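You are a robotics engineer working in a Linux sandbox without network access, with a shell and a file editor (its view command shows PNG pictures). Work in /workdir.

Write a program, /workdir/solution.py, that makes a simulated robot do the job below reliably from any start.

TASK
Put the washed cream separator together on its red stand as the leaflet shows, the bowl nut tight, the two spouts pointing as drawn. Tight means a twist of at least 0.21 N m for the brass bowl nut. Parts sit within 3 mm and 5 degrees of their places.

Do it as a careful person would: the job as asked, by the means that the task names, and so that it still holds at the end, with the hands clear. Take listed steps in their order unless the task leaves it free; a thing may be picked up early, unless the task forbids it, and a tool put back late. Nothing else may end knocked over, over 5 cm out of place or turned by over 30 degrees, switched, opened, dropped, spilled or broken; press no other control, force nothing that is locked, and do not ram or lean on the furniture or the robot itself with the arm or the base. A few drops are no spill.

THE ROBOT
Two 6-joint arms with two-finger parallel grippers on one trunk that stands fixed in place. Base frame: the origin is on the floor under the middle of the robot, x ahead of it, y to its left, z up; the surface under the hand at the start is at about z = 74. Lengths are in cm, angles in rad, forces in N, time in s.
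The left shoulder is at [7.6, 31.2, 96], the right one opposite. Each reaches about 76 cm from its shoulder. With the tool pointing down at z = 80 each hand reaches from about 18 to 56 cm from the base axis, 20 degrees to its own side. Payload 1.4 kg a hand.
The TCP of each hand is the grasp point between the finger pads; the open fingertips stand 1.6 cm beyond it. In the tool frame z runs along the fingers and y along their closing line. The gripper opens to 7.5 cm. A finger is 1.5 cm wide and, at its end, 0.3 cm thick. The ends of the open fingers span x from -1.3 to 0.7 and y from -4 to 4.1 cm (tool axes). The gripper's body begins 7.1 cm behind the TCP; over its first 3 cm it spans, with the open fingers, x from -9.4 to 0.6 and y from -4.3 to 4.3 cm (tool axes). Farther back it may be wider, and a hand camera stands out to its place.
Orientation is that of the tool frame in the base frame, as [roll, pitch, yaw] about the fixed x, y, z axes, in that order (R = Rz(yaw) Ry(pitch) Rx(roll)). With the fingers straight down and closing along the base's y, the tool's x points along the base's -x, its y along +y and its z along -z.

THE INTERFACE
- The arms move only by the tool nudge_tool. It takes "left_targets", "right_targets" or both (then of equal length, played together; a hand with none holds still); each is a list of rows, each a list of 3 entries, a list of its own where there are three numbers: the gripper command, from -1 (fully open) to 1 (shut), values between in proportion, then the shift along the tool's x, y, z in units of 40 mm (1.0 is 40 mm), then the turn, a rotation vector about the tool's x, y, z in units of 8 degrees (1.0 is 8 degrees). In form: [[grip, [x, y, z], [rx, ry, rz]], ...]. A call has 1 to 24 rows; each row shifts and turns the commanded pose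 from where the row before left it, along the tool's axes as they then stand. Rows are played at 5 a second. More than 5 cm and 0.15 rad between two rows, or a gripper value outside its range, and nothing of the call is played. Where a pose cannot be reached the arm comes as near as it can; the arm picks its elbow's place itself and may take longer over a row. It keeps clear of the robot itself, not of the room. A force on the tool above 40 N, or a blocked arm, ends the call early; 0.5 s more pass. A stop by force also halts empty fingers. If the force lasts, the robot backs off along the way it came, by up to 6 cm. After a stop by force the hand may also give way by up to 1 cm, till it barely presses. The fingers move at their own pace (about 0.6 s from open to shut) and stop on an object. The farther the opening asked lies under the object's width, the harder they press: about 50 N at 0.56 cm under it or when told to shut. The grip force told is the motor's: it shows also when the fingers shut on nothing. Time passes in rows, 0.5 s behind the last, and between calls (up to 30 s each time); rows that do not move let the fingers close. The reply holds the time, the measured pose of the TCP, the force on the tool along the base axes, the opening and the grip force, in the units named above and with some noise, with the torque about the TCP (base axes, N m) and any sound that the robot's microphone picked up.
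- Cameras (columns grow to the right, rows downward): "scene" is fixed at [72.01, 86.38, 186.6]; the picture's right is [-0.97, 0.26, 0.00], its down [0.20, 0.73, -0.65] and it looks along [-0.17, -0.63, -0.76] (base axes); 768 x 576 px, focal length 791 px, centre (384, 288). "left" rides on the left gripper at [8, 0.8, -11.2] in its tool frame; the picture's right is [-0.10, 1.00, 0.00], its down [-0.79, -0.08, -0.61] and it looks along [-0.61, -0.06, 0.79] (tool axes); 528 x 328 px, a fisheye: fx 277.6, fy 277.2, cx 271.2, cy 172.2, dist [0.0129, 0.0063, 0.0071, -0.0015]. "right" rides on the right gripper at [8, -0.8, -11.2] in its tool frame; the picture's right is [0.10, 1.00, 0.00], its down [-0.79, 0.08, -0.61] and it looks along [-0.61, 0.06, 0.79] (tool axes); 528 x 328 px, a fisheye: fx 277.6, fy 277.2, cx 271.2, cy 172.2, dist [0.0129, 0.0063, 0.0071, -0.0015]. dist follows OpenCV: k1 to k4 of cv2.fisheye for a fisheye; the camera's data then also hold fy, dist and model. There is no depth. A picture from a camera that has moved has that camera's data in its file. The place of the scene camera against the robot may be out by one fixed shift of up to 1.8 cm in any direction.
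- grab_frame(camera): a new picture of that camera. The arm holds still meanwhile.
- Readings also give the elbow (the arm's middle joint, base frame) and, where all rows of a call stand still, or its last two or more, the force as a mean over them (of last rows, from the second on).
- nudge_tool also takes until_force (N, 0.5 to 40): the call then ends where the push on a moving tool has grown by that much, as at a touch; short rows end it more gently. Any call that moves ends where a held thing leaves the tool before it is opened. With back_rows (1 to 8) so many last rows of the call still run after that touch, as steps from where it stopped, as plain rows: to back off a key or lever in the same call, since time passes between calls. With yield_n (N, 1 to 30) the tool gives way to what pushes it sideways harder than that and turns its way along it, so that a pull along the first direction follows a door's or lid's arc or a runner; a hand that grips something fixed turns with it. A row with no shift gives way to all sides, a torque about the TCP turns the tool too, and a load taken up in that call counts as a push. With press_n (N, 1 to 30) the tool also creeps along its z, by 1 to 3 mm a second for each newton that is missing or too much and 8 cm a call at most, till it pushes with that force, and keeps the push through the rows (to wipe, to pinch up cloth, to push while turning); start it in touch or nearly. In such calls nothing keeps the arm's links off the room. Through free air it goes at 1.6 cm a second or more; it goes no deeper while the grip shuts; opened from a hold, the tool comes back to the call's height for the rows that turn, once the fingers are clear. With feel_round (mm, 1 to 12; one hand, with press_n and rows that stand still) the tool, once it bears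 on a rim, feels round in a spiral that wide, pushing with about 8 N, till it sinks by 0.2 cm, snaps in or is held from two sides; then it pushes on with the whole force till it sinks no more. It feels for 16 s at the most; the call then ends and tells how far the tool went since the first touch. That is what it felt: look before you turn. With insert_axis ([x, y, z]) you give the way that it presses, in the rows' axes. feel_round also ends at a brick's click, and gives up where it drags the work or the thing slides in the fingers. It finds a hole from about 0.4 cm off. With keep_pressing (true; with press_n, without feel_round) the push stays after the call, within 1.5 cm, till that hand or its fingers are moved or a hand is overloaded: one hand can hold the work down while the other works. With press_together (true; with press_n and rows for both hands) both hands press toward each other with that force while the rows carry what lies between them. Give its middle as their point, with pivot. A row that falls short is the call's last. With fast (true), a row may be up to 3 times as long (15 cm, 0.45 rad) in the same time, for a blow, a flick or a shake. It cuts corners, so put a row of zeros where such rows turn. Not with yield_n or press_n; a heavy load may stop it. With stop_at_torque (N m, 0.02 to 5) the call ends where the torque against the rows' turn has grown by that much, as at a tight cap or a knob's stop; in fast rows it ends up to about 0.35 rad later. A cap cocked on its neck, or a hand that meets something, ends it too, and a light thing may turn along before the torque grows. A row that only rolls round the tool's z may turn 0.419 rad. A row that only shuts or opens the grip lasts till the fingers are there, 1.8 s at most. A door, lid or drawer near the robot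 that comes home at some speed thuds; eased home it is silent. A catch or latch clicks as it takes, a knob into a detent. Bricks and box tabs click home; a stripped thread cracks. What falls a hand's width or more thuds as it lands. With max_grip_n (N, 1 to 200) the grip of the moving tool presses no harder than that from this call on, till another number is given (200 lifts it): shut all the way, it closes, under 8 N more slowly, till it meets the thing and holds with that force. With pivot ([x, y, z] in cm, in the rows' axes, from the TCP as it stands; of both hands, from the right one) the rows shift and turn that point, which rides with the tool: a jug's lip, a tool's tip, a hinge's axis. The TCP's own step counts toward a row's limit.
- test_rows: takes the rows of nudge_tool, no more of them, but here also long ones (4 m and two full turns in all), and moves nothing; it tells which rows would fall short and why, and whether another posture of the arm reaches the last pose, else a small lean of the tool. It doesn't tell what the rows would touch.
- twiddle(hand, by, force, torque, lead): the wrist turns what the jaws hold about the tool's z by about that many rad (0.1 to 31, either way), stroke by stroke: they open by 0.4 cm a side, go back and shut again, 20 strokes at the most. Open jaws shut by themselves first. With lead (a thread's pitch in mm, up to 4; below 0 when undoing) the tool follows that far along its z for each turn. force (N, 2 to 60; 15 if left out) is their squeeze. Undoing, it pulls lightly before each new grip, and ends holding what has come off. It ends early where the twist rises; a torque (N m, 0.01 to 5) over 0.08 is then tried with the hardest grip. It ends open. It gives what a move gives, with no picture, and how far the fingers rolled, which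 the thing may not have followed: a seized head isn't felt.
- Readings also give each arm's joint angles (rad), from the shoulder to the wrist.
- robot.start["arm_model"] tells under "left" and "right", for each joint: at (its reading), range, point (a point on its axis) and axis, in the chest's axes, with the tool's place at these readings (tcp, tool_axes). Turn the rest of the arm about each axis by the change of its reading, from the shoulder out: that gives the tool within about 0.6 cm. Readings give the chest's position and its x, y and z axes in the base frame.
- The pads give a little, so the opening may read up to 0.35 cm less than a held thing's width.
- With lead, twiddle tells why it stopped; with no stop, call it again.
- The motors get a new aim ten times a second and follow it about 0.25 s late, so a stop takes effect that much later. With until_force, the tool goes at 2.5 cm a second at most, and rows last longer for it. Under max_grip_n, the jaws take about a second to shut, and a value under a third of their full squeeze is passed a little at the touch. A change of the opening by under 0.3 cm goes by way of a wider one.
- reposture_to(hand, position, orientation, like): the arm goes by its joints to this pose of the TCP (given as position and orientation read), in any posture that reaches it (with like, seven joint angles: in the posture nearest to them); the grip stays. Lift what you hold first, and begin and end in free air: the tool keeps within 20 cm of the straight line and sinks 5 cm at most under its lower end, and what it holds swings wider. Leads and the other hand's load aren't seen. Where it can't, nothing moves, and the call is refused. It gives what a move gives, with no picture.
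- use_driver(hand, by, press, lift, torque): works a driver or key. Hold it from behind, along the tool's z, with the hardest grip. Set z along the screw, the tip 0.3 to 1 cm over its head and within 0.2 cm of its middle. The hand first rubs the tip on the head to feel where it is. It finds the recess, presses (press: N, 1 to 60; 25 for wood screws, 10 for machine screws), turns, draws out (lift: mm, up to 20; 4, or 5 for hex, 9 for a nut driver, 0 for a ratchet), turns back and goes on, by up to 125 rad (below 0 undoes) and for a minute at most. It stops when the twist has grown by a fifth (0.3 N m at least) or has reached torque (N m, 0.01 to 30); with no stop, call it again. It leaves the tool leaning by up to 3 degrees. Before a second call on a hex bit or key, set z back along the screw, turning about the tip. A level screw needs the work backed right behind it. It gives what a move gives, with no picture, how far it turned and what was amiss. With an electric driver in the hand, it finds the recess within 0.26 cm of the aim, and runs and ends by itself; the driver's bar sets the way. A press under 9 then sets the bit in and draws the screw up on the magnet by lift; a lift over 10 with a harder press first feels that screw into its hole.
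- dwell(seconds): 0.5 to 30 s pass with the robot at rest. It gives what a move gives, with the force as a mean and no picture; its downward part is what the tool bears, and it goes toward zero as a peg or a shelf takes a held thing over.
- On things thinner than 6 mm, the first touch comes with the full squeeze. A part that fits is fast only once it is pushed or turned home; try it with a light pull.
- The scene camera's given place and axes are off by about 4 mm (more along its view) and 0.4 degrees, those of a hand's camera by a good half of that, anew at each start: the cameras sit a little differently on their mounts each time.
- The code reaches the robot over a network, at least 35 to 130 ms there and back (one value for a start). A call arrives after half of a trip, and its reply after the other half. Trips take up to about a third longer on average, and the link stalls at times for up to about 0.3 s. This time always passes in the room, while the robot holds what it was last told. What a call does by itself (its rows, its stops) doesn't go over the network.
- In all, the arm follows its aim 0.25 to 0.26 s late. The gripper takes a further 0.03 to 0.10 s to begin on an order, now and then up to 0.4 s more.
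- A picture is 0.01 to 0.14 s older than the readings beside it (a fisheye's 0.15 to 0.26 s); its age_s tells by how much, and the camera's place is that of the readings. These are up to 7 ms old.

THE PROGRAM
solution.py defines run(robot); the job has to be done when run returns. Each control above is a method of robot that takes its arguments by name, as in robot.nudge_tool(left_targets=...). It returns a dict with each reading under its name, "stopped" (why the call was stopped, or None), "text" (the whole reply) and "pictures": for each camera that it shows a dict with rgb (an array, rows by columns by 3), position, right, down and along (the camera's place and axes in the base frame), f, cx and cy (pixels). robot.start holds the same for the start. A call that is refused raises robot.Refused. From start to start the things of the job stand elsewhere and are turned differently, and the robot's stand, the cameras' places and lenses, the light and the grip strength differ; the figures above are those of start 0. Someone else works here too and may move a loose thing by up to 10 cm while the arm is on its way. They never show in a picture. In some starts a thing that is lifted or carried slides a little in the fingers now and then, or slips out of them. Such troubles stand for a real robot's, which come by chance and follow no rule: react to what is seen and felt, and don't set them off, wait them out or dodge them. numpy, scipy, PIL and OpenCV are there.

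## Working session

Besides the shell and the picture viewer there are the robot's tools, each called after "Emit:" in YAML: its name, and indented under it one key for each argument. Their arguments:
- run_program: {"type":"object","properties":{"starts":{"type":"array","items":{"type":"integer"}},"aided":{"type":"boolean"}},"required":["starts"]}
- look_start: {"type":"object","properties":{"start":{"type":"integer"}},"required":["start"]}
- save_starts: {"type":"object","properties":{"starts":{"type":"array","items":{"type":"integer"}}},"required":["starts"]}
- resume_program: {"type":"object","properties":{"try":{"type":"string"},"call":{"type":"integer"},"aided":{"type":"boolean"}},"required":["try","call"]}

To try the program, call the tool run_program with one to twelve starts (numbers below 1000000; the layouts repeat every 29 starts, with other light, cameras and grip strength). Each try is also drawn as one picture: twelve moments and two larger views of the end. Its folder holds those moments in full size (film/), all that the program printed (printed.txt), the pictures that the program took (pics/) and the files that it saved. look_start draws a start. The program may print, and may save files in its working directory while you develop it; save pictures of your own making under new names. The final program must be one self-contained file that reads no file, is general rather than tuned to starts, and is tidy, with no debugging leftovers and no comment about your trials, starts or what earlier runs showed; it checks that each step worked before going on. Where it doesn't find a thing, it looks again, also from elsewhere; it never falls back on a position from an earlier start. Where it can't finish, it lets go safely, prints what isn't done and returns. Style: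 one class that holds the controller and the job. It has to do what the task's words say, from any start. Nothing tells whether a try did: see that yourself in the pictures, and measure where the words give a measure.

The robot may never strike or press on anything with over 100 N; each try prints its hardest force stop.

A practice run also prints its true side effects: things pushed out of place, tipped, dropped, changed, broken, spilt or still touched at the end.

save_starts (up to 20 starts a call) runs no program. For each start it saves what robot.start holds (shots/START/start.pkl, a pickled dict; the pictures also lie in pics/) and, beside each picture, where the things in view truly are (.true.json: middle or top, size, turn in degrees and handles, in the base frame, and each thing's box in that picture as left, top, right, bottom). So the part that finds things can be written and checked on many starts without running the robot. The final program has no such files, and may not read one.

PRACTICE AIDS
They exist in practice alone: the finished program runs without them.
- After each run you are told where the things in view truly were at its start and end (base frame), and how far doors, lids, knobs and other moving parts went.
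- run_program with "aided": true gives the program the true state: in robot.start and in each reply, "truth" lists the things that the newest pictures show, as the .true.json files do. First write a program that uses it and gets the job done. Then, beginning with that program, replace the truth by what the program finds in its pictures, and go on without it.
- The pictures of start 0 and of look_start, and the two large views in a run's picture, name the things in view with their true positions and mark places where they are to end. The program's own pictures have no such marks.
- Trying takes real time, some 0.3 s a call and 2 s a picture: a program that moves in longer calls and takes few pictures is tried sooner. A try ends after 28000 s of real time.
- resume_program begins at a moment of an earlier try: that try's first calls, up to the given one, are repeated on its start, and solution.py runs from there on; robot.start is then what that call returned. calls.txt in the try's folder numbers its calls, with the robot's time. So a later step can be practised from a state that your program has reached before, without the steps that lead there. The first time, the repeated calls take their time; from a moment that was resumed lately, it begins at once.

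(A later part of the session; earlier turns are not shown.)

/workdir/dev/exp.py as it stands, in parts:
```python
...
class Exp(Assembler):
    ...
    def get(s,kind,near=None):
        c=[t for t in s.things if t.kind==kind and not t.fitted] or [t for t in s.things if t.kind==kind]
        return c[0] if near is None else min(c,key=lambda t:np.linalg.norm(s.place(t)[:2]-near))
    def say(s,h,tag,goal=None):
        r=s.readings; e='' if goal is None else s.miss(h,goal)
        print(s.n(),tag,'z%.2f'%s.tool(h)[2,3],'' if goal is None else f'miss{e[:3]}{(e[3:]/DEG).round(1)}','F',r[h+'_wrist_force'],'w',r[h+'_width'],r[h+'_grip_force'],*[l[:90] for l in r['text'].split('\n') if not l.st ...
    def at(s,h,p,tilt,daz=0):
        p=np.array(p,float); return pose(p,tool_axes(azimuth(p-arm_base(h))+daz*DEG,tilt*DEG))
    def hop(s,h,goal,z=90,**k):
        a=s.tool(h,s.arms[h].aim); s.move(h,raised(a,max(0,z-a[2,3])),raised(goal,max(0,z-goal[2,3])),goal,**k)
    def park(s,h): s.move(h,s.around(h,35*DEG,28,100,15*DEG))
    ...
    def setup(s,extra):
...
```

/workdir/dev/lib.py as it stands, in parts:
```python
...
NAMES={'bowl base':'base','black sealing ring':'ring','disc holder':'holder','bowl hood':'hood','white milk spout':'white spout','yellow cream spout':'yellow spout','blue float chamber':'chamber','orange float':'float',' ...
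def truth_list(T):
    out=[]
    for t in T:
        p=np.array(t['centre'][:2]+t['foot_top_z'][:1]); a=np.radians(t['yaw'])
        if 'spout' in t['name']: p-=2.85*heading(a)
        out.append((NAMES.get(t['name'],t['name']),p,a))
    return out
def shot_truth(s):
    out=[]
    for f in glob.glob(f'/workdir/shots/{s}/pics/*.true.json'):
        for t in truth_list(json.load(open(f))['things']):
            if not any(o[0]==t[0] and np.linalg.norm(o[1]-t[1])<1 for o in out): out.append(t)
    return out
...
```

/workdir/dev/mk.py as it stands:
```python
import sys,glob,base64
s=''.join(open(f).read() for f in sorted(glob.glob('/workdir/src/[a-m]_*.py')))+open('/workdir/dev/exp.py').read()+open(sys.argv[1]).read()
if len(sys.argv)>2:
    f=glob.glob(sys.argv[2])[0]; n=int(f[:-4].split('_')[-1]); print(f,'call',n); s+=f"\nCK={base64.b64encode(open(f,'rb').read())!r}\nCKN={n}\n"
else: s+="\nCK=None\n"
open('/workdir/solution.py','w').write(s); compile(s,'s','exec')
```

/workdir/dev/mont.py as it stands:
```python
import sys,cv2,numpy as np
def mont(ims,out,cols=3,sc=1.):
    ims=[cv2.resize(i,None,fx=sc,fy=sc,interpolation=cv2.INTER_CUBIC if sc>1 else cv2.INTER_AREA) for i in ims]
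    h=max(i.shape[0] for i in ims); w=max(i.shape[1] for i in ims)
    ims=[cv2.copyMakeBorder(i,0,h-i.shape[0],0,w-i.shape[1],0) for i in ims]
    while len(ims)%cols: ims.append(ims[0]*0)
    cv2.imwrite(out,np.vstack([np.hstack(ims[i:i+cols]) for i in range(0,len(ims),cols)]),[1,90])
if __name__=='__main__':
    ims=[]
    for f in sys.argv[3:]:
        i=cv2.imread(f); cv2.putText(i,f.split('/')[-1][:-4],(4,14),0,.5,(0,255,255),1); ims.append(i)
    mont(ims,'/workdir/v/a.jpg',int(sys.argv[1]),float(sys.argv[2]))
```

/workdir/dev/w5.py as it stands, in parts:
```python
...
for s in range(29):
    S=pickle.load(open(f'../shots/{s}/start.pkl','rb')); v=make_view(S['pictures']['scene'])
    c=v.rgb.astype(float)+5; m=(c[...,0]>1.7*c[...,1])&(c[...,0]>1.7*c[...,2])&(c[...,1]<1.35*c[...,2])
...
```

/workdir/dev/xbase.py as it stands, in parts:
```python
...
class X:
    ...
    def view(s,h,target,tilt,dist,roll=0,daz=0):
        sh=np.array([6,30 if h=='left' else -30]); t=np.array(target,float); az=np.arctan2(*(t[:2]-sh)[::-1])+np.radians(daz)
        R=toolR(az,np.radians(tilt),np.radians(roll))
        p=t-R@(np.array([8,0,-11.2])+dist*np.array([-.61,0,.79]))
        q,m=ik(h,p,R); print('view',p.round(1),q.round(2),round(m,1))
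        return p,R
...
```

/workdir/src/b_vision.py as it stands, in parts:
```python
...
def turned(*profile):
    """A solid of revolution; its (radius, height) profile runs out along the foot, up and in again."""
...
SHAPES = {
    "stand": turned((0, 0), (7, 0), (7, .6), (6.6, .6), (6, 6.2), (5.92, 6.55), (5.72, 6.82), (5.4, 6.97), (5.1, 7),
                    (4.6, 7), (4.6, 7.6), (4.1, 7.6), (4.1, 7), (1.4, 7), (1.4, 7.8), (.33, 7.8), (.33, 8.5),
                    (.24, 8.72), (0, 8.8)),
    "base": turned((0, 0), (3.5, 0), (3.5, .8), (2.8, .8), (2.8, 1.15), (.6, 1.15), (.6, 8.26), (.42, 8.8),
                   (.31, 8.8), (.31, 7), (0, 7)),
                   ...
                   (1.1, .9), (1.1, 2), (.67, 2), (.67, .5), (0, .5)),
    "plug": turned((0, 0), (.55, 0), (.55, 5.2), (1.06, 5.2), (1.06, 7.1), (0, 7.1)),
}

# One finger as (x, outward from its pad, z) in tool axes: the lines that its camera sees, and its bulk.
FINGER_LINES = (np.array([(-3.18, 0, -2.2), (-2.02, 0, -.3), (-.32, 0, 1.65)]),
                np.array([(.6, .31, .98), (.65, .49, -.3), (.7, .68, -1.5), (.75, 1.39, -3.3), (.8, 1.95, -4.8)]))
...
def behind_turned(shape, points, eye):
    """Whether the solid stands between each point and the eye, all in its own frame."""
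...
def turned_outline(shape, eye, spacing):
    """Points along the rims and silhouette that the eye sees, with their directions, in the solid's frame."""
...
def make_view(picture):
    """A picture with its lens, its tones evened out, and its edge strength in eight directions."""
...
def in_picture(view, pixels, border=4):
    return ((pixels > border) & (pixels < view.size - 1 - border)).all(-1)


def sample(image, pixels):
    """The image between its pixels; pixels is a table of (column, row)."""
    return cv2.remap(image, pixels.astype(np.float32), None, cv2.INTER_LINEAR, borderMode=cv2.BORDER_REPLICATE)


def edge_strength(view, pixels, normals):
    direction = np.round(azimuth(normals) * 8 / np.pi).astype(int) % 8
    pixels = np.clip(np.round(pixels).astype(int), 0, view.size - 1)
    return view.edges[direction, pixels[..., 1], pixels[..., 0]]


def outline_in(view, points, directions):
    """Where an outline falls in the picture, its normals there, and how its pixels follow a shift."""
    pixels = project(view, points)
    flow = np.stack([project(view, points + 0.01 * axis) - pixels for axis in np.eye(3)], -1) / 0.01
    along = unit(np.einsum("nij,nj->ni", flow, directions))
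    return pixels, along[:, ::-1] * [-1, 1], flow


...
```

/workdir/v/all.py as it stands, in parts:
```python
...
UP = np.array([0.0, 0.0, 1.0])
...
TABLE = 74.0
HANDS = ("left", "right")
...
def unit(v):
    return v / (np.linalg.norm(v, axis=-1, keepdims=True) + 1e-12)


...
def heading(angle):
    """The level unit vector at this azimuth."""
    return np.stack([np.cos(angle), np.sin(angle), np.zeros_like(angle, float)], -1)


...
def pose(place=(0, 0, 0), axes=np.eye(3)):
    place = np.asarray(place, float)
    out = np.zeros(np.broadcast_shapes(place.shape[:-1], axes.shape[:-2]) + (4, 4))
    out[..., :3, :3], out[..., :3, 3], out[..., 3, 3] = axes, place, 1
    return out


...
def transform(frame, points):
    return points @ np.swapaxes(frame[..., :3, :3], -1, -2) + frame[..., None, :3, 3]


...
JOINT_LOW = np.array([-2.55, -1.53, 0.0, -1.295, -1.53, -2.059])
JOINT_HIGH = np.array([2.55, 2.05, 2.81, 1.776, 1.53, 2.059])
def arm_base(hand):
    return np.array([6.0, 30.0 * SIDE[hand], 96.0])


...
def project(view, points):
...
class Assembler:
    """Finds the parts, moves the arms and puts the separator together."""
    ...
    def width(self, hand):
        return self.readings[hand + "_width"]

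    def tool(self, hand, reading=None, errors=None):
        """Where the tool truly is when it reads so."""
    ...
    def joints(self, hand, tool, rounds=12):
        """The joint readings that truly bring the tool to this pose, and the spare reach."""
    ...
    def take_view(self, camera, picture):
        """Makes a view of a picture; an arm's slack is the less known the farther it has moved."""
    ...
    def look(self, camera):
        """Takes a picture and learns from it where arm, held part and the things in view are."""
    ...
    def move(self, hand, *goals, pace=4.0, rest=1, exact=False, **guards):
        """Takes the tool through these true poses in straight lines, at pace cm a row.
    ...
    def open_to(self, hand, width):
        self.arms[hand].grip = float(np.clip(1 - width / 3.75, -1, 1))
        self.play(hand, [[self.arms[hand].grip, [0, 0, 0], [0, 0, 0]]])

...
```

View /workdir/v/a.jpg

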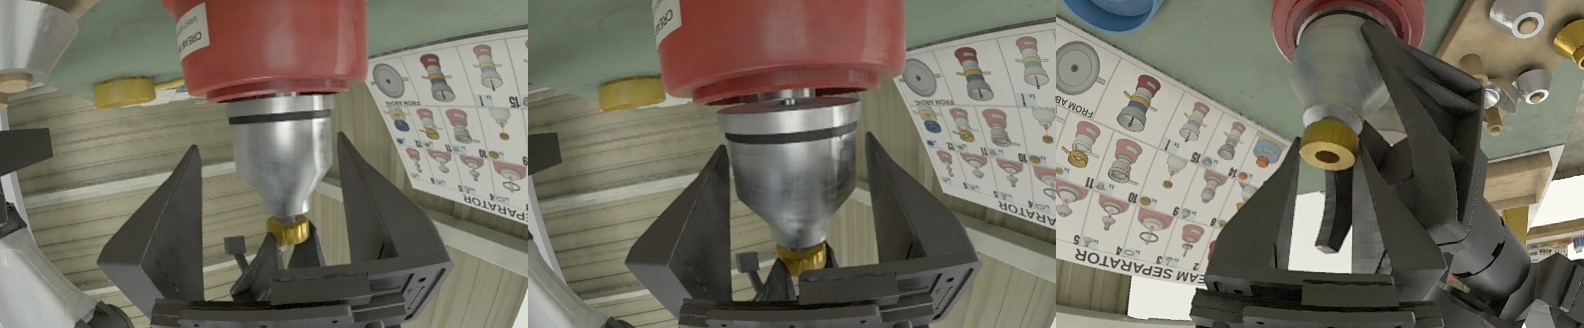

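```bash
cd /workdir/dev; cat > j5.py <<'E'
def job(A):
    A.setup([('stand',np.array([48.01,2.92,74]),0,None)])
    h='left'; A.park('right'); A.hop(h,A.at(h,(40,4,93),22),z=95,rest=3); A.look(h); A.look('scene')
    eye=np.array(A.robot.start['pictures']['scene']['position']); p=np.array([52,32,100.]); d=unit(eye-p)
    z=unit(np.cross(d,UP)); z*=np.sign(z[0])
    for x,y in ((np.cross(d,z),d),(-d,np.cross(z,-d)),(np.cross(-d,z),-d)):
        g=pose(p,np.stack([x,y,z],1)); q,sp=A.joints(h,g); print(q,sp)
        if (q<JOINT_LOW).any() or (q>JOINT_HIGH).any(): continue
        A.move(h,g,rest=5); A.say(h,'x',g)
        for w in (7.5,2.9): A.open_to(h,w); A.robot.dwell(seconds=.5); A.look('scene')
E
python mk.py j5.py; python -c "
import json;print(json.load(open('/workdir/shots/5/pics/000_scene.json')))"
```

```text
{'position': [23.55, 78.44, 137.57], 'right': [-0.9663, -0.2574, 0.0], 'down': [-0.1575, 0.5914, -0.7909], 'along': [0.2036, -0.7642, -0.612], 'f': 622.8, 'cx': 384.0, 'cy': 288.0, 'age_s': 0.074}
```

Emit:
run_program:
  starts: [5]
  aided: true

```text
start 5: the program ran to its end; ended at 33 s after 18 calls; force stops 0; side effects: none; picture: runs/018_start5/film.png
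truly, at the start (base frame, cm): bowl base middle [48.2, -12.8, 78.4], turned 62.0 degrees; black sealing ring middle [31.8, 5.8, 75.6], turned -80.0 degrees; disc holder middle [32.8, -5.8, 76.3], turned 18.0 degrees; silver disc middle [30.4, 40.9, 77.7], turned -89.0 degrees; silver disc middle [30.5, 32.5, 77.7], turned -89.0 degrees; silver disc middle [30.9, 15.7, 77.7], turned -89.0 degrees; silver disc middle [38.8, 41.1, 77.7], turned -89.0 degrees; silver disc middle [38.9, 32.7, 77.7], turned -89.0 degrees; silver disc middle [39.1, 24.3, 77.7], turned -89.0 degrees; brass disc middle [30.7, 24.1, 78.2], turned -89.0 degrees; bowl hood middle [60.6, 5.4, 77.0], turned -150.0 degrees; white milk spout middle [54.9, 28.0, 77.3], turned 89.0 degrees; yellow cream spout middle [38.1, -32.6, 76.0], turned 10.0 degrees; blue float chamber middle [62.6, -13.6, 75.8], turned 77.0 degrees; orange float middle [52.9, -26.3, 75.0], turned -127.0 degrees; milk tank middle [70.0, -33.3, 78.2], turned -8.0 degrees
truly, at the end (base frame, cm): bowl base middle [48.2, -12.8, 78.4], turned 62.0 degrees; black sealing ring middle [31.8, 5.8, 75.6], turned -80.0 degrees; disc holder middle [32.8, -5.8, 76.3], turned 18.0 degrees; silver disc middle [30.4, 40.9, 77.7], turned -89.0 degrees; silver disc middle [30.5, 32.5, 77.7], turned -89.0 degrees; silver disc middle [30.9, 15.7, 77.7], turned -89.0 degrees; silver disc middle [38.8, 41.1, 77.7], turned -89.0 degrees; silver disc middle [38.9, 32.7, 77.7], turned -89.0 degrees; silver disc middle [39.1, 24.3, 77.7], turned -89.0 degrees; brass disc middle [30.7, 24.1, 78.2], turned -89.0 degrees; bowl hood middle [60.6, 5.4, 77.0], turned -150.0 degrees; white milk spout middle [54.9, 28.0, 77.3], turned 89.0 degrees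; yellow cream spout middle [38.1, -32.6, 76.0], turned 10.0 degrees; blue float chamber middle [62.6, -13.6, 75.8], turned 77.0 degrees; orange float middle [52.9, -26.3, 75.0], turned -127.0 degrees; milk tank middle [70.0, -33.3, 78.2], turned -8.0 degrees
[-0.23  0.34  1.99 -0.67  0.75  0.55] 21.41516599469533
5 x z99.85 miss[0.13 0.16 0.15][ 0.3 -0.2 -0.1] F [0.4, -0.2, 1.8] w 7.5 0.0
[-0.1   0.26  2.18 -0.78  0.61 -1.02] 25.44989565075025
12 x z100.01 miss[ 0.06 -0.2  -0.01][-0.6 -0.5 -0.3] F [-3.5, -0.5, 1.7] w 2.94 0.1
[-0.12  0.52  2.19 -1.04  0.64 -2.59] 25.49084261796957
```

```bash
cd /workdir/dev; cat > w6.py <<'E'
from lib import *
L=pickle.load(open('../runs/018_start5/log.pkl','rb'))
out=[]
for n,k,r,snap in L:
    if n=='grab_frame' and k['camera']=='scene':
        A=Assembler.__new__(Assembler); A.__dict__.update(pickle.loads(snap)); v=A.take_view('scene',r['pictures']['scene']); out.append((A,v))
ims=[]
for j,(A,v) in enumerate(out[1:]):
    T=A.tool('left'); s=22; w=A.width('left')
    zs=np.arange(3,-27,-1/s); us=np.arange(-13,12,1/s); U,Z=np.meshgrid(us,zs)
    P=np.stack([U,0*U+(w/2 if 1 else 0),Z],-1) if j<2 else np.stack([0*U-4,U,Z],-1)
    px=project(v,transform(T,P.reshape(-1,3))).reshape(*U.shape,2)
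    im=cv2.remap((255*(v.rgb[...,::-1]/255.)**.5).astype(np.uint8),px.astype(np.float32),None,cv2.INTER_CUBIC)
    for u in range(-12,12,2):
        for z in range(2,-27,-2): cv2.circle(im,(int((u+13)*s),int((3-z)*s)),2 if u and z else 3,(0,255,255) if u and z else (0,0,255),-1)
    ims.append(im)
cv2.imwrite('../v/a.jpg',np.vstack([np.hstack(ims[:2]),np.hstack(ims[2:])]))
E
python w6.py
```

```text
(no output)
```

View /workdir/v/a.jpg

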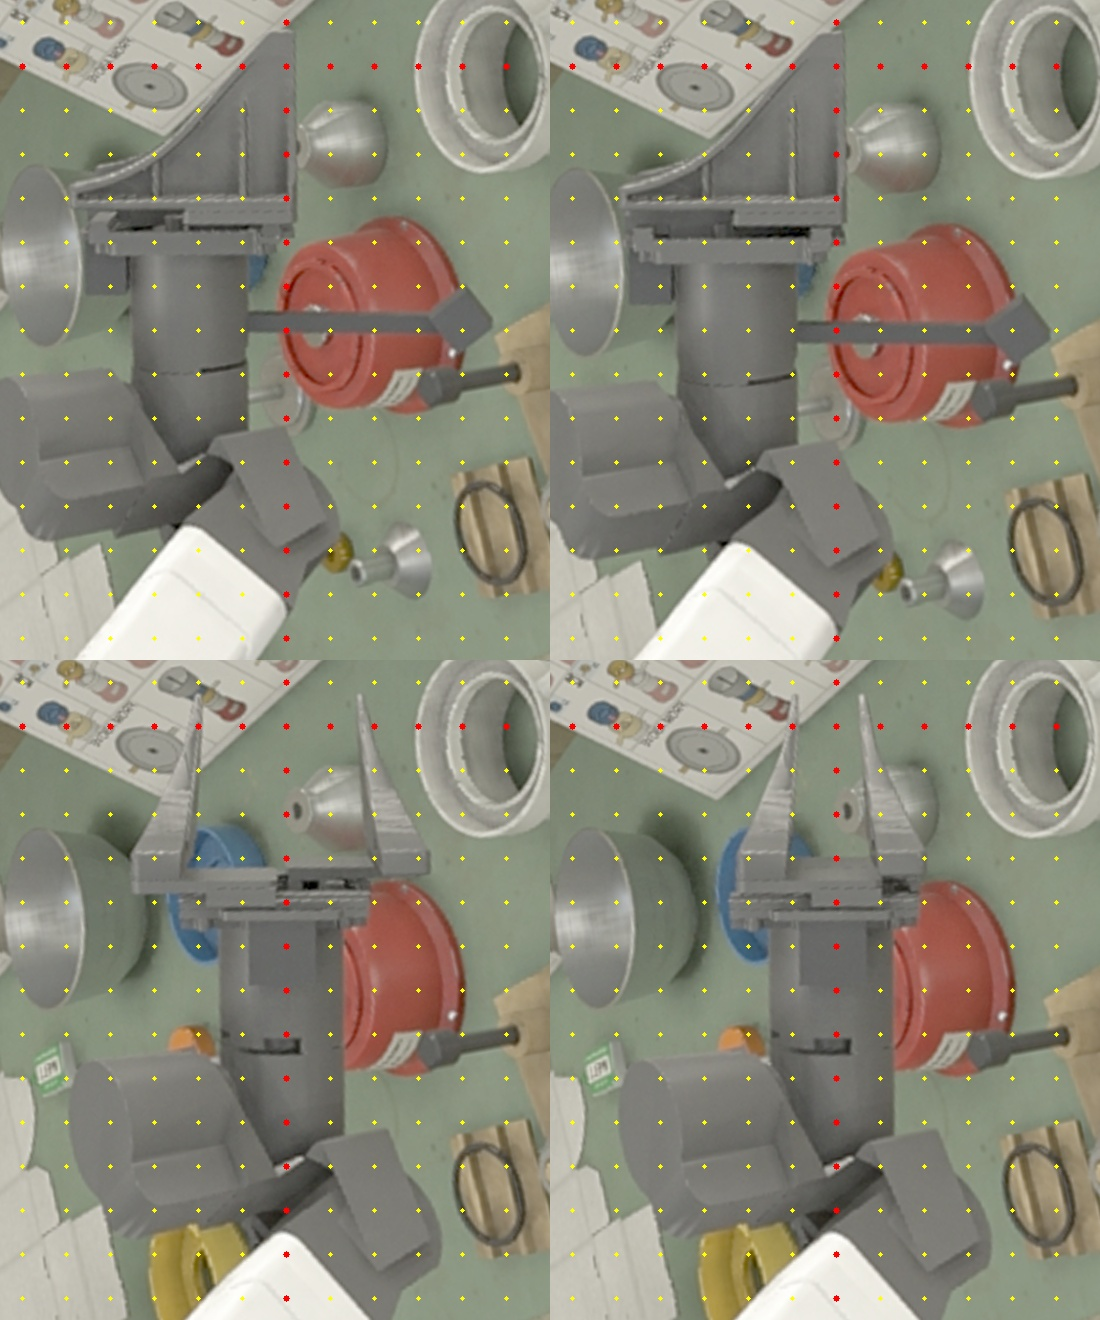

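```bash
cd /workdir/dev; cat > w7.py <<'E'
from lib import *
for s in range(29):
    T=shot_truth(s)+[t for t in (shot_truth(s+29) if s<11 else [])]
    o={}
    for k,p,a in T:
        d=min(np.linalg.norm((p-arm_base(h))[:2]) for h in HANDS)
        if d>64 or d<24: o[k]=f'{k}:{d:.1f}'
    print(s,len(shot_truth(s)),*o.values(),end=' | ' if s%2==0 else '\n')
L=pickle.load(open('../runs/017_start5/log.pkl','rb'))
seen={}
for n,k,r,_ in L:
    for t in r.get('truth',[]):
        if t['name'] not in NAMES and 'disc' not in t['name']: seen[t['name']]=t
print(); print(*seen.values(),sep='\n')
print(set(t['name'] for f in glob.glob('../shots/*/pics/*.true.json') for t in json.load(open(f))['things']))
E
python w7.py
```

```text
0 16 white spout:75.5 yellow spout:23.2 | 1 16 chamber:64.1
2 16 base:66.5 | 3 16 chamber:68.3
4 16 hood:67.6 | 5 16 tank:64.1
6 16 hood:70.7 chamber:73.0 | 7 16 base:66.1 hood:64.2 float:64.4 tank:72.9
8 16 hood:67.5 chamber:66.6 tank:74.7 | 9 16 hood:71.1 tank:71.8
10 16 float:71.0 tank:66.0 | 11 16 base:69.0 hood:66.1 chamber:66.1
12 16 hood:68.5 white spout:76.7 tank:65.7 | 13 16 base:70.1 white spout:64.0 float:71.7 tank:65.7
14 16 base:69.9 hood:64.6 | 15 16 hood:69.4
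16 16 hood:67.2 chamber:64.1 float:66.8 tank:68.7 | 17 16 chamber:68.2 tank:76.4
18 16 white spout:75.3 yellow spout:20.3 float:23.2 | 19 16 base:67.4 tank:68.3
20 16 tank:71.9 | 21 16 hood:68.9
22 16 | 23 16 tank:70.5
24 16 hood:64.1 chamber:67.8 tank:68.0 | 25 16 float:67.6
26 16 ring:22.5 holder:14.5 yellow spout:22.0 float:20.9 | 27 16 white spout:67.2 chamber:64.5
28 16 base:65.0 hood:71.0 white spout:68.1 chamber:67.0 tank:74.7 | 
{'name': 'black tank stopper', 'centre': [29.1, 2.6, 81.9], 'size': [2.2, 2.2, 9.5], 'yaw': -163.0, 'tilt': 9, 'foot_top_z': [76.9, 86.8]}
{'name': 'brass bowl nut', 'centre': [48.6, 2.0, 90.7], 'size': [3.0, 3.0, 1.3], 'yaw': -84.0, 'tilt': 8, 'foot_top_z': [89.8, 91.6]}
{'milk tank', 'white milk spout', 'brass disc', 'black sealing ring', 'blue float chamber', 'yellow cream spout', 'bowl hood', 'disc holder', 'bowl base', 'orange float', 'silver disc'}
```

```bash
cd /workdir; python - <<'E'
s=open('src/b_vision.py').read()
s=s.replace('"plug": turned((0, 0), (.55, 0), (.55, 5.2), (1.06, 5.2), (1.06, 7.1), (0, 7.1)),','"plug": turned((0, 0), (.55, 0), (.55, 7.6), (1.08, 7.6), (1.08, 9.5), (0, 9.5)),')
open('src/b_vision.py','w').write(s)
E
cd dev; cat > w8.py <<'E'
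from lib import *
def colours(view):
    c=np.log(cv2.GaussianBlur(view.rgb.astype(np.float32),(0,0),1)+6)
    f=np.stack([c[...,0]-c[...,1],c[...,2]-c[...,1],c[...,1]],-1)
    g=np.stack(np.meshgrid(np.arange(25,70,1.),np.arange(-45,35,1.),[TABLE]),-1).reshape(-1,3); px=project(view,g); px=px[in_picture(view,px)]
    s=sample(f,px[None])[0]; d=np.linalg.norm((s[:,None]-s[None,::10])*[1,1,.15],axis=2); n=(d<.04).sum(0)*(s[::10,0]+s[::10,1]<-.1)*(s[::10,0]<-.02)
    ref=np.median(s[d[:,n.argmax()]<.06],0)
    return f-ref,ref
R={}
for s in range(40):
    S=pickle.load(open(f'../shots/{s}/start.pkl','rb'))
    v=make_view(S['pictures']['scene']); F,ref=colours(v)
    if s<14: print(s,ref,np.exp(ref[2]).round(),end=' ')
    for t in json.load(open(f'../shots/{s}/pics/000_scene.true.json'))['things']:
        k,p,a=truth_list([t])[0]; sh=SHAPES[k]; mid=sh.profile+sh.sides/2
        P=(mid[:,None,:1]*.9*heading(np.arange(12)*np.pi/6)+mid[:,None,1:]*UP).reshape(-1,3)+p; px=project(v,P)
        if in_picture(v,px).all(): x=sample(F,px[None])[0]; R.setdefault(k,[]).append(np.r_[np.median(x,0),np.subtract(*np.percentile(x,[75,25],0))])
print()
for k,x in R.items(): x=np.array(x); print(k,len(x),*np.percentile(x[:,:3],[15,50,85],0),np.median(x[:,3:],0))
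E
python w8.py
```

```text
0 [-0.22 -0.19  4.42] 83.0 1 [-0.16 -0.21  4.63] 103.0 2 [-0.13 -0.22  4.47] 87.0 3 [-0.1  -0.27  4.61] 101.0 4 [-0.18 -0.17  4.65] 105.0 5 [-0.14 -0.27  4.5 ] 90.0 6 [-0.11 -0.23  4.62] 101.0 7 [-0.13 -0.22  4.63] 103.0 8 [-0.12 -0.21  4.43] 84.0 9 [-0.09 -0.3   4.51] 91.0 10 [-0.12 -0.24  4.58] 98.0 11 [-0.13 -0.24  4.54] 94.0 12 [-0.15 -0.23  4.43] 84.0 13 [-0.13 -0.24  4.6 ] 100.0 
base 40 [ 0.07  0.05 -0.06] [0.11 0.12 0.05] [0.13 0.14 0.13] [0.1  0.1  0.17]
ring 40 [ 0.18 -0.08 -0.49] [ 0.26 -0.05 -0.29] [ 0.28 -0.01 -0.1 ] [0.11 0.11 0.32]
holder 40 [ 0.08  0.06 -0.23] [ 0.1   0.13 -0.11] [0.14 0.18 0.01] [0.06 0.08 0.19]
silver disc 240 [ 0.14 -0.04  0.02] [0.17 0.11 0.16] [0.25 0.16 0.3 ] [0.08 0.15 0.24]
brass disc 40 [ 0.34 -0.83 -0.33] [ 0.38 -0.58 -0.2 ] [ 0.4  -0.3  -0.01] [0.08 0.49 0.33]
hood 40 [ 0.1   0.1  -0.09] [0.12 0.11 0.02] [0.13 0.13 0.11] [0.05 0.07 0.3 ]
white spout 40 [0.13 0.13 0.08] [0.14 0.14 0.21] [0.14 0.15 0.29] [0.02 0.04 0.39]
yellow spout 39 [ 0.15 -0.76 -0.53] [ 0.3  -0.53 -0.07] [0.34 0.18 0.05] [0.07 0.29 0.31]
chamber 40 [-0.34  0.49 -0.47] [-0.31  0.55 -0.41] [-0.19  0.57 -0.35] [0.08 0.04 0.32]
float 40 [ 0.15 -0.6  -0.42] [ 0.74 -0.42 -0.07] [ 0.79  0.19 -0.01] [0.06 0.13 0.08]
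tank 40 [ 0.03  0.07 -0.42] [ 0.12  0.15 -0.3 ] [ 0.13  0.18 -0.15] [0.03 0.05 0.27]
```

```bash
cd /workdir; cat >> src/b_vision.py <<'E'


def tints(view):
    """Redness, blueness and lightness of each pixel against those of the green table."""
    logs = np.log(cv2.GaussianBlur(view.rgb.astype(np.float32), (0, 0), 0.8) + 6)
    values = np.stack([logs[..., 0] - logs[..., 1], logs[..., 2] - logs[..., 1], logs[..., 1]], -1)
    pixels = project(view, np.mgrid[25:70, -45:45, TABLE:TABLE + 1].reshape(3, -1).T)
    table = sample(values, pixels[None])[0][in_picture(view, pixels)]
    green = table[(table[:, 0] < -0.02) & (table[:, 1] < -0.05)]
    if len(green) < 50:
        return values - np.float32([-0.14, -0.22, np.median(values[..., 2])])
    alike = np.linalg.norm((green[:, None] - green[::10]) * [1, 1, 0.15], axis=2) < 0.05
    return values - np.median(green[alike[:, alike.sum(0).argmax()]], 0)


def colour_map(view, colour):
    """How well each pixel fits the colour, from 0 to 1."""
    if not hasattr(view, "tints"):
        view.tints = tints(view)
    low, high = np.float32(COLOURS[colour]).T
    beyond = np.maximum(np.maximum(low - view.tints, view.tints - high), 0) / np.float32([0.05, 0.05, 0.2])
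    return np.exp(-0.5 * (beyond ** 2).sum(-1))


def probes(shape, eye):
    """Points on a solid, and points that the eye sees just beside it."""
    lengths = np.linalg.norm(shape.sides, axis=1) * (shape.profile + shape.sides / 2)[:, 0]
    marks = np.interp((np.arange(48) + 0.5) / 48, np.r_[0, np.cumsum(lengths) / lengths.sum()], np.arange(len(lengths) + 1))
    radius, height = (shape.profile[marks.astype(int)] + (marks % 1)[:, None] * shape.sides[marks.astype(int)]).T
    on = 0.95 * radius[:, None] * heading(2.4 * np.arange(48)) + height[:, None] * UP
    right = unit(np.cross(UP, eye))
    turns = np.arange(8)[:, None, None] * np.pi / 4
    beside = (on + 0.7 * (np.cos(turns) * right + np.sin(turns) * np.cross(unit(eye), right))).reshape(-1, 3)
    beside = beside[~behind_turned(shape, 2 * beside - eye, eye)]
    return on, beside[::max(1, len(beside) // 30)]


def likeness(view, colours, shape, places):
    """How much the picture looks like this solid standing at each of these neighbouring places."""
    eye = view.pose[:3, 3] - places.mean(0)
    on, beside = probes(shape, eye)
    points, directions = turned_outline(shape, eye, 3 * np.linalg.norm(eye) / view.focal[0])
    thin = slice(None, None, max(1, len(points) // 70))
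    normals = outline_in(view, points[thin] + places.mean(0), directions[thin])[1]
    pixels = project(view, places[:, None] + points[thin])
    inside, outside = (sample(colours, project(view, places[:, None] + p)).mean(1) for p in (on, beside))
    return (edge_strength(view, pixels, normals) * in_picture(view, pixels)).mean(1), inside, outside


def likely_places(view, kind, count):
    """The places within the arms' reach where the picture looks most like a thing of this kind."""
    shape, looks = SHAPES[kind], LOOKS[kind]
    colours = colour_map(view, looks.colour)
    grid = np.mgrid[10:90:0.3, -95:80:0.3, TABLE + looks.foot:TABLE + looks.foot + 0.5].reshape(3, -1).T
    grid = grid[np.hypot(grid[:, 0] - 6, np.abs(grid[:, 1]) - 30) < 84]
    grid = grid[in_picture(view, project(view, grid + shape.height / 2 * UP))]
    if view.camera in HANDS:
        grid = grid[np.linalg.norm(grid - view.pose[:3, 3], axis=1) < 60]
    found = []
    blocks = (grid[:, :2] // 4.5) @ [100, 1]
    order = np.argsort(blocks, kind="stable")
    for places in np.split(grid[order], np.flatnonzero(np.diff(blocks[order])) + 1) if len(grid) else []:
        on = probes(shape, view.pose[:3, 3] - places.mean(0))[0] if not found else on
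        found.append((0, places[0]))
        places = places[sample(colours, project(view, places[:, None] + on[::4])).mean(1) > 0.35]
        if len(places):
            edges, inside, outside = likeness(view, colours, shape, places)
            merit = edges + 0.4 * (inside - outside)
            found.append((merit.max(), places[merit.argmax()]))
    best = []
    for merit, place in sorted(found, key=lambda item: -item[0]):
        if merit > 0.3 and len(best) < count and all(np.linalg.norm(place - p) > 2 for _, p in best):
            best.append((merit, place))
    return best
E
python - <<'E'
s=open('/workdir/src/b_vision.py').read()
s=s.replace('''
# One finger as (x''','''
# The ranges of redness, blueness and lightness against the table.
COLOURS = {
    "grey": ((.09, .19), (.07, .24), (-.8, 2)), "brass": ((.22, .52), (-1.6, -.35), (-1.2, 2)),
    "blue": ((-.8, -.12), (.35, 1), (-1.2, 1)), "orange": ((.6, 1.3), (-1, -.2), (-.8, 1)),
    "red": ((.45, 1.6), (0, .45), (-1.8, .3)), "black": ((0, .3), (-.02, .4), (-3, -.55)),
    "white": ((.08, .2), (0, .24), (-.15, 2)), "table": ((-.02, .02), (-.03, .03), (-.6, .4)),
}
LOOKS = {kind: Record(colour=colour, foot=foot) for kind, colour, foot in (
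    ("stand", "red", 0), ("chamber", "blue", 0), ("yellow spout", "brass", 0), ("tank", "grey", 0),
    ("white spout", "grey", 0), ("float", "orange", 0), ("brass disc", "brass", 2.8), ("base", "grey", 0),
    ("hood", "grey", 0), ("silver disc", "grey", 2.8), ("holder", "grey", 0), ("ring", "black", 1.4),
    ("plug", "black", 1.7), ("nut", "brass", 0))}

# One finger as (x''')
open('/workdir/src/b_vision.py','w').write(s)
E
cd dev; cat > w9.py <<'E'
from lib import *
for s in map(int,sys.argv[1:]):
    S=pickle.load(open(f'../shots/{s}/start.pkl','rb'))
    v=make_view(S['pictures']['scene']); v.camera='scene'; T=shot_truth(s); t0=time.time(); print('==',s)
    for k in LOOKS:
        b=likely_places(v,k,9 if k=='silver disc' else 3); o=[]
        for m,p in b:
            c=min(T,key=lambda t:np.linalg.norm(t[1][:2]-p[:2])); d=np.linalg.norm(c[1][:2]-p[:2])
            o.append(f'{m:.2f}'+('*' if c[0]==k and d<2.5 else f'[{c[0][:6]}]' if d<4 else f'({p[0]:.0f},{p[1]:.0f})'))
        print(k[:6],*o,end=' | ')
    print(round(time.time()-t0,1))
E
python w9.py 0 1 3 7 12
```

```text
== 0
stand 0.96(48,-9) 0.51(50,-9) 0.44(45,-9) | chambe 0.97* 0.46[chambe] 0.43(51,-32) | yellow 0.96* 0.34(25,-23) 0.33(28,-13) | tank 0.76[tank] 0.53[white ] 0.51[white ] | white  0.88* 0.49(11,-71) 0.47* | float 1.18* 0.46* 0.45(34,-41) | brass  0.96* 0.69(23,-6) 0.54(29,-22) | base 0.85* 0.67[silver] 0.66[silver] | hood 0.76* 0.68[silver] 0.65[silver] | silver 1.03* 0.97* 0.95* 0.93* 0.92* 0.90* 0.73[holder] 0.67[silver] 0.62(66,-55) | holder 0.84[silver] 0.80* 0.79[silver] | ring 1.01* 0.58[white ] 0.48(10,-77) | plug 0.79(50,7) 0.53(22,-41) 0.51(49,5) | nut 1.04(21,-10) 0.69(50,16) 0.64(33,-12) | 30.7
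== 1
stand 0.99(48,2) 0.57(50,3) 0.50(50,7) | chambe 1.07* 0.65[chambe] 0.46[chambe] | yellow 0.65* 0.31* | tank 0.57(79,-17) 0.56(76,-17) 0.52[white ] | white  0.83* 0.64[white ] 0.50(77,-18) | float 1.03* | brass  0.93* 0.84(61,-11) 0.59(32,-35) | base 0.96* 0.68[silver] 0.64[silver] | hood 0.82* 0.66[base] 0.66[silver] | silver 1.00* 1.00* 0.96* 0.95* 0.91* 0.88* 0.76[hood] 0.75(49,4) 0.72(36,60) | holder 0.80[silver] 0.76[silver] 0.75[silver] | ring 0.96* 0.64[white ] 0.55(20,-6) | plug 0.82(42,14) 0.66(52,63) 0.62(43,51) | nut 1.14(62,-9) 0.76[brass ] 0.60(30,-30) | 28.2
== 3
stand 0.97(54,3) 0.42(59,8) 0.42(51,-2) | chambe 1.05* 0.56[chambe] 0.51[chambe] | yellow | tank 0.54(39,33) 0.53(80,-12) 0.52(47,34) | white  0.82* 0.54(39,77) 0.50(40,36) | float | brass  0.84* 0.52(37,-32) | base 0.81* 0.63[silver] 0.62[silver] | hood 0.73* 0.61[base] 0.59[silver] | silver 0.98* 0.98* 0.96* 0.95* 0.89* 0.86* 0.79[hood] 0.72(55,5) 0.65(57,64) | holder 0.76[silver] 0.75[silver] 0.74[silver] | ring 0.78* 0.70[white ] 0.56(54,47) | plug 0.78(44,14) 0.64(22,-1) 0.63(45,16) | nut 0.74(37,26) 0.60[brass ] 0.57(38,-30) | 27.6
== 7
stand 0.98(52,-12) 0.66(53,-14) 0.48(49,-11) | chambe 1.01* 0.48* 0.45[chambe] | yellow | tank 0.78* 0.49[white ] 0.48(82,-25) | white  0.85* 0.50[white ] 0.47(79,2) | float 1.18* 0.40[float] | brass  0.98* 0.72(40,-20) 0.56[brass ] | base 0.80* 0.67[silver] 0.64[silver] | hood 0.77* 0.66[silver] 0.66[silver] | silver 0.98* 0.97* 0.94* 0.94* 0.92* 0.87* 0.73[hood] 0.68(65,-66) 0.64(26,-51) | holder 0.89[silver] 0.84[silver] 0.77[silver] | ring 0.84* 0.72[white ] 0.49(47,-34) | plug 0.75(45,-0) 0.73(46,50) 0.71(60,32) | nut 1.10(41,-22) 0.73[brass ] 0.68(41,-53) | 31.9
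== 12
stand 1.00(57,8) 0.47(58,4) 0.41(56,14) | chambe 1.06* 0.56* 0.56[chambe] | yellow 0.79* 0.37(44,-22) 0.37[yellow] | tank 0.82* 0.53(31,-24) 0.52(32,-63) | white  1.00* 0.45(84,22) 0.43(87,-9) | float 1.21* | brass  1.05* 0.75(36,3) 0.68[yellow] | base 0.94* 0.66[silver] 0.66[silver] | hood 0.81* 0.73[base] 0.67[silver] | silver 1.09* 1.03* 1.03* 0.97* 0.94* 0.92* 0.82[holder] 0.70[hood] 0.63(84,35) | holder 0.94[silver] 0.91[silver] 0.91[silver] | ring 1.02* 0.69[white ] 0.48[hood] | plug 0.86(50,20) 0.58(21,29) 0.53(33,-39) | nut 1.15(37,0) 0.87[brass ] 0.75(49,-20) | 29.2
```

```bash
cd /workdir; python - <<'E'
s=open('src/b_vision.py').read()
i=s.index('def probes(')
s=s[:i]+'''def surface_points(shape, count):
    """Points spread evenly over a solid."""
    areas = np.r_[0, np.cumsum(np.linalg.norm(shape.sides, axis=1) * (shape.profile + shape.sides / 2)[:, 0])]
    marks = np.interp((np.arange(count) + 0.5) / count, areas / areas[-1], np.arange(len(areas)))
    radius, height = (shape.profile[marks.astype(int)] + (marks % 1)[:, None] * shape.sides[marks.astype(int)]).T
    return radius[:, None] * heading(2.4 * np.arange(count)) + height[:, None] * UP


def colour_share(view, colours, places, points):
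    return np.concatenate([sample(colours, project(view, part[:, None] + points)).mean(1)
                           for part in np.array_split(places, len(places) // 9999 + 1)])


def likeness(view, colours, shape, places):
    """How much the picture looks like this solid standing at each of these neighbouring places."""
    eye = view.pose[:3, 3] - places.mean(0)
    inside, right, turns = 0.95 * surface_points(shape, 40), unit(np.cross(UP, eye)), np.arange(6)[:, None, None]
    beside = (inside + 0.7 * (np.cos(turns) * right + np.sin(turns) * np.cross(unit(eye), right))).reshape(-1, 3)
    beside = beside[~behind_turned(shape, 2 * beside - eye, eye)]
    beside = beside[::max(1, len(beside) // 24)]
    points, directions = turned_outline(shape, eye, max(0.2, shape.radius / 5))
    normals = outline_in(view, points + places.mean(0), directions)[1]
    pixels = project(view, places[:, None] + points)
    edges = (edge_strength(view, pixels, normals) * in_picture(view, pixels)).mean(1)
    return edges + 0.4 * (colour_share(view, colours, places, inside) - colour_share(view, colours, places, beside))


def likely_places(view, kind, is_free):
    """The free places within reach where the picture looks like a thing of this kind, the likeliest first."""
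    shape, colours = SHAPES[kind], colour_map(view, LOOKS[kind].colour)
    grid = np.mgrid[10:92:0.9, -100:85:0.9, :1].reshape(3, -1).T + (TABLE + LOOKS[kind].foot) * UP
    grid = grid[(np.hypot(grid[:, 0] - 6, np.abs(grid[:, 1]) - 30) < 86) & is_free(grid)
                & in_picture(view, project(view, grid + shape.height / 2 * UP))
                & (np.linalg.norm(grid - view.pose[:3, 3], axis=1) < view.focal[0] / 4.5)]
    if not len(grid):
        return []
    inside = colour_share(view, colours, grid, 0.8 * surface_points(shape, 16))
    around = colour_share(view, colours, grid, (shape.radius + 1.5) * heading(np.arange(12) * np.pi / 6))
    grid = grid[(inside > 0.3) & (around < inside + 0.1) & (around < 0.8)]
    blocks, fine = (grid[:, :2] // 4.5) @ [100, 1], np.mgrid[-0.3:0.4:0.3, -0.3:0.4:0.3, :1].reshape(3, -1).T
    found = []
    for block in np.unique(blocks):
        places = (grid[blocks == block, None] + fine).reshape(-1, 3)
        merits = likeness(view, colours, shape, places)
        found.append(Record(merit=merits.max(), place=places[merits.argmax()]))
    return sorted(found, key=lambda find: -find.merit)
'''
open('src/b_vision.py','w').write(s)
E
cd dev; cat > w9.py <<'E'
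from lib import *
st={}
for s in range(int(sys.argv[1]),40,2):
    S=pickle.load(open(f'../shots/{s}/start.pkl','rb'))
    v=make_view(S['pictures']['scene']); v.camera='scene'; T=shot_truth(s); t0=time.time(); F=[]; o=[]
    for k in LOOKS:
        R=SHAPES[k].radius
        free=lambda g:np.all([np.linalg.norm(g[...,:2]-p[:2],axis=-1)>R+SHAPES[kk].radius-.5 for kk,p,m in F]+[g[...,0]>0],0)
        b=likely_places(v,k,free); n=6 if k=='silver disc' else 1; i=0
        for f in b:
            m,p=f.merit,f.place
            if not free(p): continue
            c=min(T,key=lambda t:np.linalg.norm(t[1][:2]-p[:2])); d=np.linalg.norm(c[1][:2]-p[:2]); ok=c[0]==k and d<2.8
            if i<n:
                if k in('stand','plug','nut'): o.append(f'{k} {m:.2f}({p[0]:.0f},{p[1]:.0f})')
                elif not ok or m<.65: o.append(f'{k} {m:.2f}'+('*' if ok else f'[{c[0][:6]}]' if d<4 else f'({p[0]:.0f},{p[1]:.0f})'))
                if m>.6: F.append((k,p,m))
                if ok: st.setdefault(k,[[],[]])[0].append(m)
                i+=1
            else:
                if not ok: st.setdefault(k,[[],[]])[1].append(m)
                break
    print(s,round(time.time()-t0),*o,sep='|')
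for k,(a,b) in st.items(): print(k,np.percentile(a or [0],[0,10,50]),np.percentile(b or [0],[50,90,100]))
E
export OMP_NUM_THREADS=1; python w9.py 0 > ../v/o0 & python w9.py 1 > ../v/o1; wait; cat ../v/o0 ../v/o1
```

```text
0|12|stand 1.03(48,-9)|tank 0.49[white ]|plug 0.80(50,7)|nut 1.08(21,-9)
2|9|stand 0.63(53,-18)|white spout 0.43(80,-32)|silver disc 0.93[holder]|holder 0.61(46,-2)|ring 0.58[white ]|plug 0.86(38,-21)|nut 0.89(44,-30)
4|7|stand 0.44(44,8)|yellow spout 0.27[brass ]|tank 0.48[white ]|base 0.65[silver]|hood 0.67[silver]|silver disc 0.62(24,48)|silver disc 0.52(64,48)|holder 0.50(80,46)|plug 0.79(39,13)
6|9|stand 1.04(58,8)|white spout 0.52(86,-9)|brass disc 0.55*|base 0.65[silver]|hood 0.48(23,-30)|silver disc 0.75[holder]|silver disc 0.66[base]|silver disc 0.65(70,-48)|silver disc 0.52(34,-2)|silver disc 0.47(31,-29)|silver disc 0.47(34,-37)|holder 0.47(86,-0)|plug 0.75(50,21)
8|11|stand 1.03(58,9)|tank 0.49(86,1)|plug 0.79(50,21)|nut 1.08(48,-8)
10|16|stand 0.96(52,10)|chamber 0.47(55,-34)|yellow spout 0.60[yellow]|tank 0.53(54,-9)|float 1.17[float]|holder 0.65(30,57)|plug 0.74(44,22)|nut 1.07(38,1)
12|13|stand 1.03(57,8)|plug 0.88(50,21)|nut 1.10(37,-0)
14|12|stand 0.97(54,-13)|yellow spout 0.28[brass ]|tank 0.58(83,10)|silver disc 0.55(86,-27)|holder 0.51(81,-26)|ring 0.50(39,-20)|plug 0.87(46,-1)|nut 0.27(41,6)
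16|15|stand 1.01(54,-2)|base 0.60[silver]|silver disc 0.73[holder]|holder 0.52(31,45)|plug 0.74(49,9)|nut 1.16(49,-23)
18|12|stand 0.94(44,-41)|silver disc 0.77[holder]|holder 0.60(13,-88)|plug 0.83(47,-26)|nut 1.17(34,-50)
20|17|stand 0.79(48,4)|yellow spout 0.47*|holder 0.54(81,-20)|plug 0.83(41,17)|nut 0.74(89,-18)
22|13|stand 0.99(47,-6)|plug 0.75(40,7)|nut 0.76(41,-42)
24|15|stand 0.93(53,3)|yellow spout 0.50*|plug 0.78(48,16)|nut 0.68(57,-23)
26|11|stand 0.94(40,-35)|tank 0.51[white ]|plug 0.76(43,-21)|nut 1.04(32,-42)
28|12|stand 1.03(57,5)|tank 0.70[tank]|brass disc 0.63(44,-8)|silver disc 0.60(70,-48)|holder 0.49(32,-14)|ring 0.51(19,-32)|plug 0.74(50,16)|nut 1.11(45,-13)
30|16|stand 0.63(48,5)|tank 0.51(58,44)|plug 0.76(42,16)|nut 0.71(62,-7)
32|16|stand 0.97(52,5)|chamber 1.09[chambe]|yellow spout 0.58[yellow]|tank 0.71[tank]|float 1.12[float]|plug 0.85(43,17)|nut 1.12(35,-11)
34|7|stand 0.41(44,5)|yellow spout 0.37[silver]|tank 0.51[white ]|base 0.63[silver]|hood 0.59[silver]|silver disc 0.65(23,51)|holder 0.65(49,79)|plug 0.72(38,15)|nut 0.71(32,19)
36|11|stand 0.95(52,-12)|silver disc 0.70[holder]|silver disc 0.61(64,-68)|holder 0.63(38,30)|plug 0.59(47,11)|nut 1.17(41,-22)
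38|7|stand 1.02(54,-7)|yellow spout 0.49*|white spout 0.49(82,-23)|base 0.62*|silver disc 0.85[holder]|silver disc 0.66(66,-63)|silver disc 0.46(35,-46)|silver disc 0.45(79,-26)|holder 0.48(89,-16)|plug 0.77(44,6)|nut 1.00(38,-27)
stand [0. 0. 0.] [0.34 0.4  0.41]
chamber [0.97 0.98 1.05] [0.44 0.54 0.56]
yellow spout [0.47 0.49 0.94] [0.28 0.43 0.48]
tank [0.73 0.74 0.78] [0.51 0.56 0.59]
white spout [0.71 0.81 0.96] [0.46 0.55 0.57]
float [1.15 1.17 1.18] [0. 0. 0.]
brass disc [0.55 0.91 1.  ] [0.65 0.74 0.78]
base [0.62 0.79 0.88] [0.65 0.68 0.73]
hood [0.69 0.73 0.77] [0.63 0.7  0.73]
silver disc [0.69 0.83 0.95] [0.62 0.72 0.8 ]
holder [0.71 0.72 0.76] [0.52 0.59 0.64]
ring [0.78 0.81 0.99] [0.49 0.59 0.63]
plug [0. 0. 0.] [0.61 0.72 0.75]
nut [0. 0. 0.] [0.67 0.76 0.8 ]
1|13|stand 1.01(48,2)|yellow spout 0.62*|tank 0.55(76,-17)|holder 0.64*|plug 0.83(42,14)|nut 1.13(62,-9)
3|13|stand 0.99(54,3)|yellow spout 0.31[brass ]|tank 0.54[silver]|white spout 0.52(81,-11)|base 0.66[silver]|silver disc 0.63[base]|holder 0.53(66,-52)|plug 0.81(44,14)|nut 0.69(37,26)
5|13|stand 0.97(47,4)|yellow spout 0.32(43,-33)|plug 0.75(38,17)|nut 1.02(35,-12)
7|11|stand 0.98(52,-12)|yellow spout 0.27[brass ]|tank 0.46[white ]|holder 0.51(62,48)|plug 0.81(45,-0)|nut 1.08(41,-22)
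9|15|stand 1.00(54,-7)|yellow spout 0.32(37,11)|holder 0.60(90,-34)|plug 0.87(43,6)|nut 0.56(38,-38)
11|9|stand 0.45(71,85)|yellow spout 0.34[brass ]|tank 0.50[white ]|base 0.63[silver]|hood 0.58[silver]|silver disc 0.64(29,53)|holder 0.53(68,82)|plug 0.69(44,16)|nut 0.67(38,19)
13|12|stand 1.03(57,9)|plug 0.83(52,21)|nut 1.17(51,-6)
15|14|stand 0.88(54,3)|tank 0.57*|holder 0.57(32,51)|ring 0.54(35,-41)|plug 0.75(46,13)|nut 1.03(31,-14)
17|15|stand 0.96(52,4)|yellow spout 0.44(36,-38)|tank 0.50(79,-5)|holder 0.56(30,51)|plug 0.77(43,18)|nut 0.75(36,21)
19|10|stand 0.97(53,3)|white spout 0.75[white ]|base 0.60[silver]|silver disc 0.75[holder]|silver disc 0.60(72,25)|silver disc 0.60[base]|silver disc 0.55(65,-53)|holder 0.52(66,-52)|plug 0.72(45,16)|nut 1.17(38,-13)
21|14|stand 1.00(54,8)|yellow spout 0.58*|holder 0.59*|plug 0.81(45,21)|nut 0.87(53,-5)
23|7|yellow spout 0.31[brass ]|tank 0.52[white ]|base 0.71[silver]|hood 0.64[silver]|silver disc 0.65(26,48)|silver disc 0.57(65,47)|holder 0.46(66,46)|ring 0.33(40,9)|plug 0.51(15,5)|nut 0.31(31,14)
25|14|stand 0.25(51,4)|chamber 0.60*|yellow spout 0.63*|silver disc 0.66(59,-57)|ring 0.58(21,23)|plug 0.72(39,10)|nut 1.14(29,-12)
27|9|stand 0.99(47,8)|yellow spout 0.35*|white spout 0.36(33,-43)|brass disc 0.84(49,-4)|base 0.60[silver]|hood 0.59[silver]|silver disc 0.85[holder]|silver disc 0.58(59,-48)|silver disc 0.53(60,-49)|silver disc 0.46(72,-14)|silver disc 0.45(59,-58)|holder 0.59(61,-50)|plug 0.69(40,21)|nut 0.54(37,-35)
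29|12|stand 1.00(47,-5)|plug 0.81(50,10)|nut 1.06(20,-6)
31|14|stand 0.97(51,-18)|chamber 1.06[chambe]|white spout 0.85[white ]|silver disc 0.73[silver]|silver disc 0.70(62,-74)|silver disc 0.67(33,-38)|holder 0.50(78,4)|plug 0.71(43,-6)|nut 1.13(43,-30)
33|12|stand 0.96(47,-1)|yellow spout 0.31[brass ]|holder 0.63*|plug 0.81(39,12)|nut 0.73(28,-40)
35|10|stand 1.04(57,9)|yellow spout 0.27[brass ]|tank 0.50(87,24)|plug 0.83(50,22)|nut 1.16(43,-3)
37|16|stand 0.98(59,8)|yellow spout 0.34[silver]|silver disc 0.82[holder]|holder 0.61(37,52)|plug 0.84(51,20)|nut 1.13(49,-10)
39|9|stand 1.02(53,9)|yellow spout 0.19(45,-38)|white spout 0.48(81,-2)|base 0.67[silver]|hood 0.56(65,-47)|silver disc 0.73(66,-47)|silver disc 0.69[holder]|silver disc 0.58[base]|silver disc 0.52[base]|silver disc 0.48(57,-27)|holder 0.56(80,7)|plug 0.77(40,-16)|nut 1.08(39,-0)
chamber [0.6  0.96 1.02] [0.44 0.52 0.56]
yellow spout [0.35 0.54 0.93] [0.3  0.34 0.39]
tank [0.57 0.68 0.75] [0.5  0.54 0.57]
white spout [0.83 0.85 0.92] [0.46 0.52 0.54]
float [0.88 0.99 1.18] [0. 0. 0.]
brass disc [0.8  0.84 0.98] [0.66 0.8  0.85]
base [0.7  0.76 0.83] [0.65 0.68 0.7 ]
hood [0.66 0.72 0.78] [0.62 0.69 0.7 ]
silver disc [0.65 0.87 0.95] [0.6  0.73 0.81]
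holder [0.59 0.62 0.78] [0.53 0.59 0.6 ]
ring [0.72 0.75 0.88] [0.48 0.55 0.58]
plug [0. 0. 0.] [0.62 0.72 0.76]
nut [0. 0. 0.] [0.62 0.79 0.8 ]
stand [0. 0. 0.] [0.41 0.44 0.44]
```

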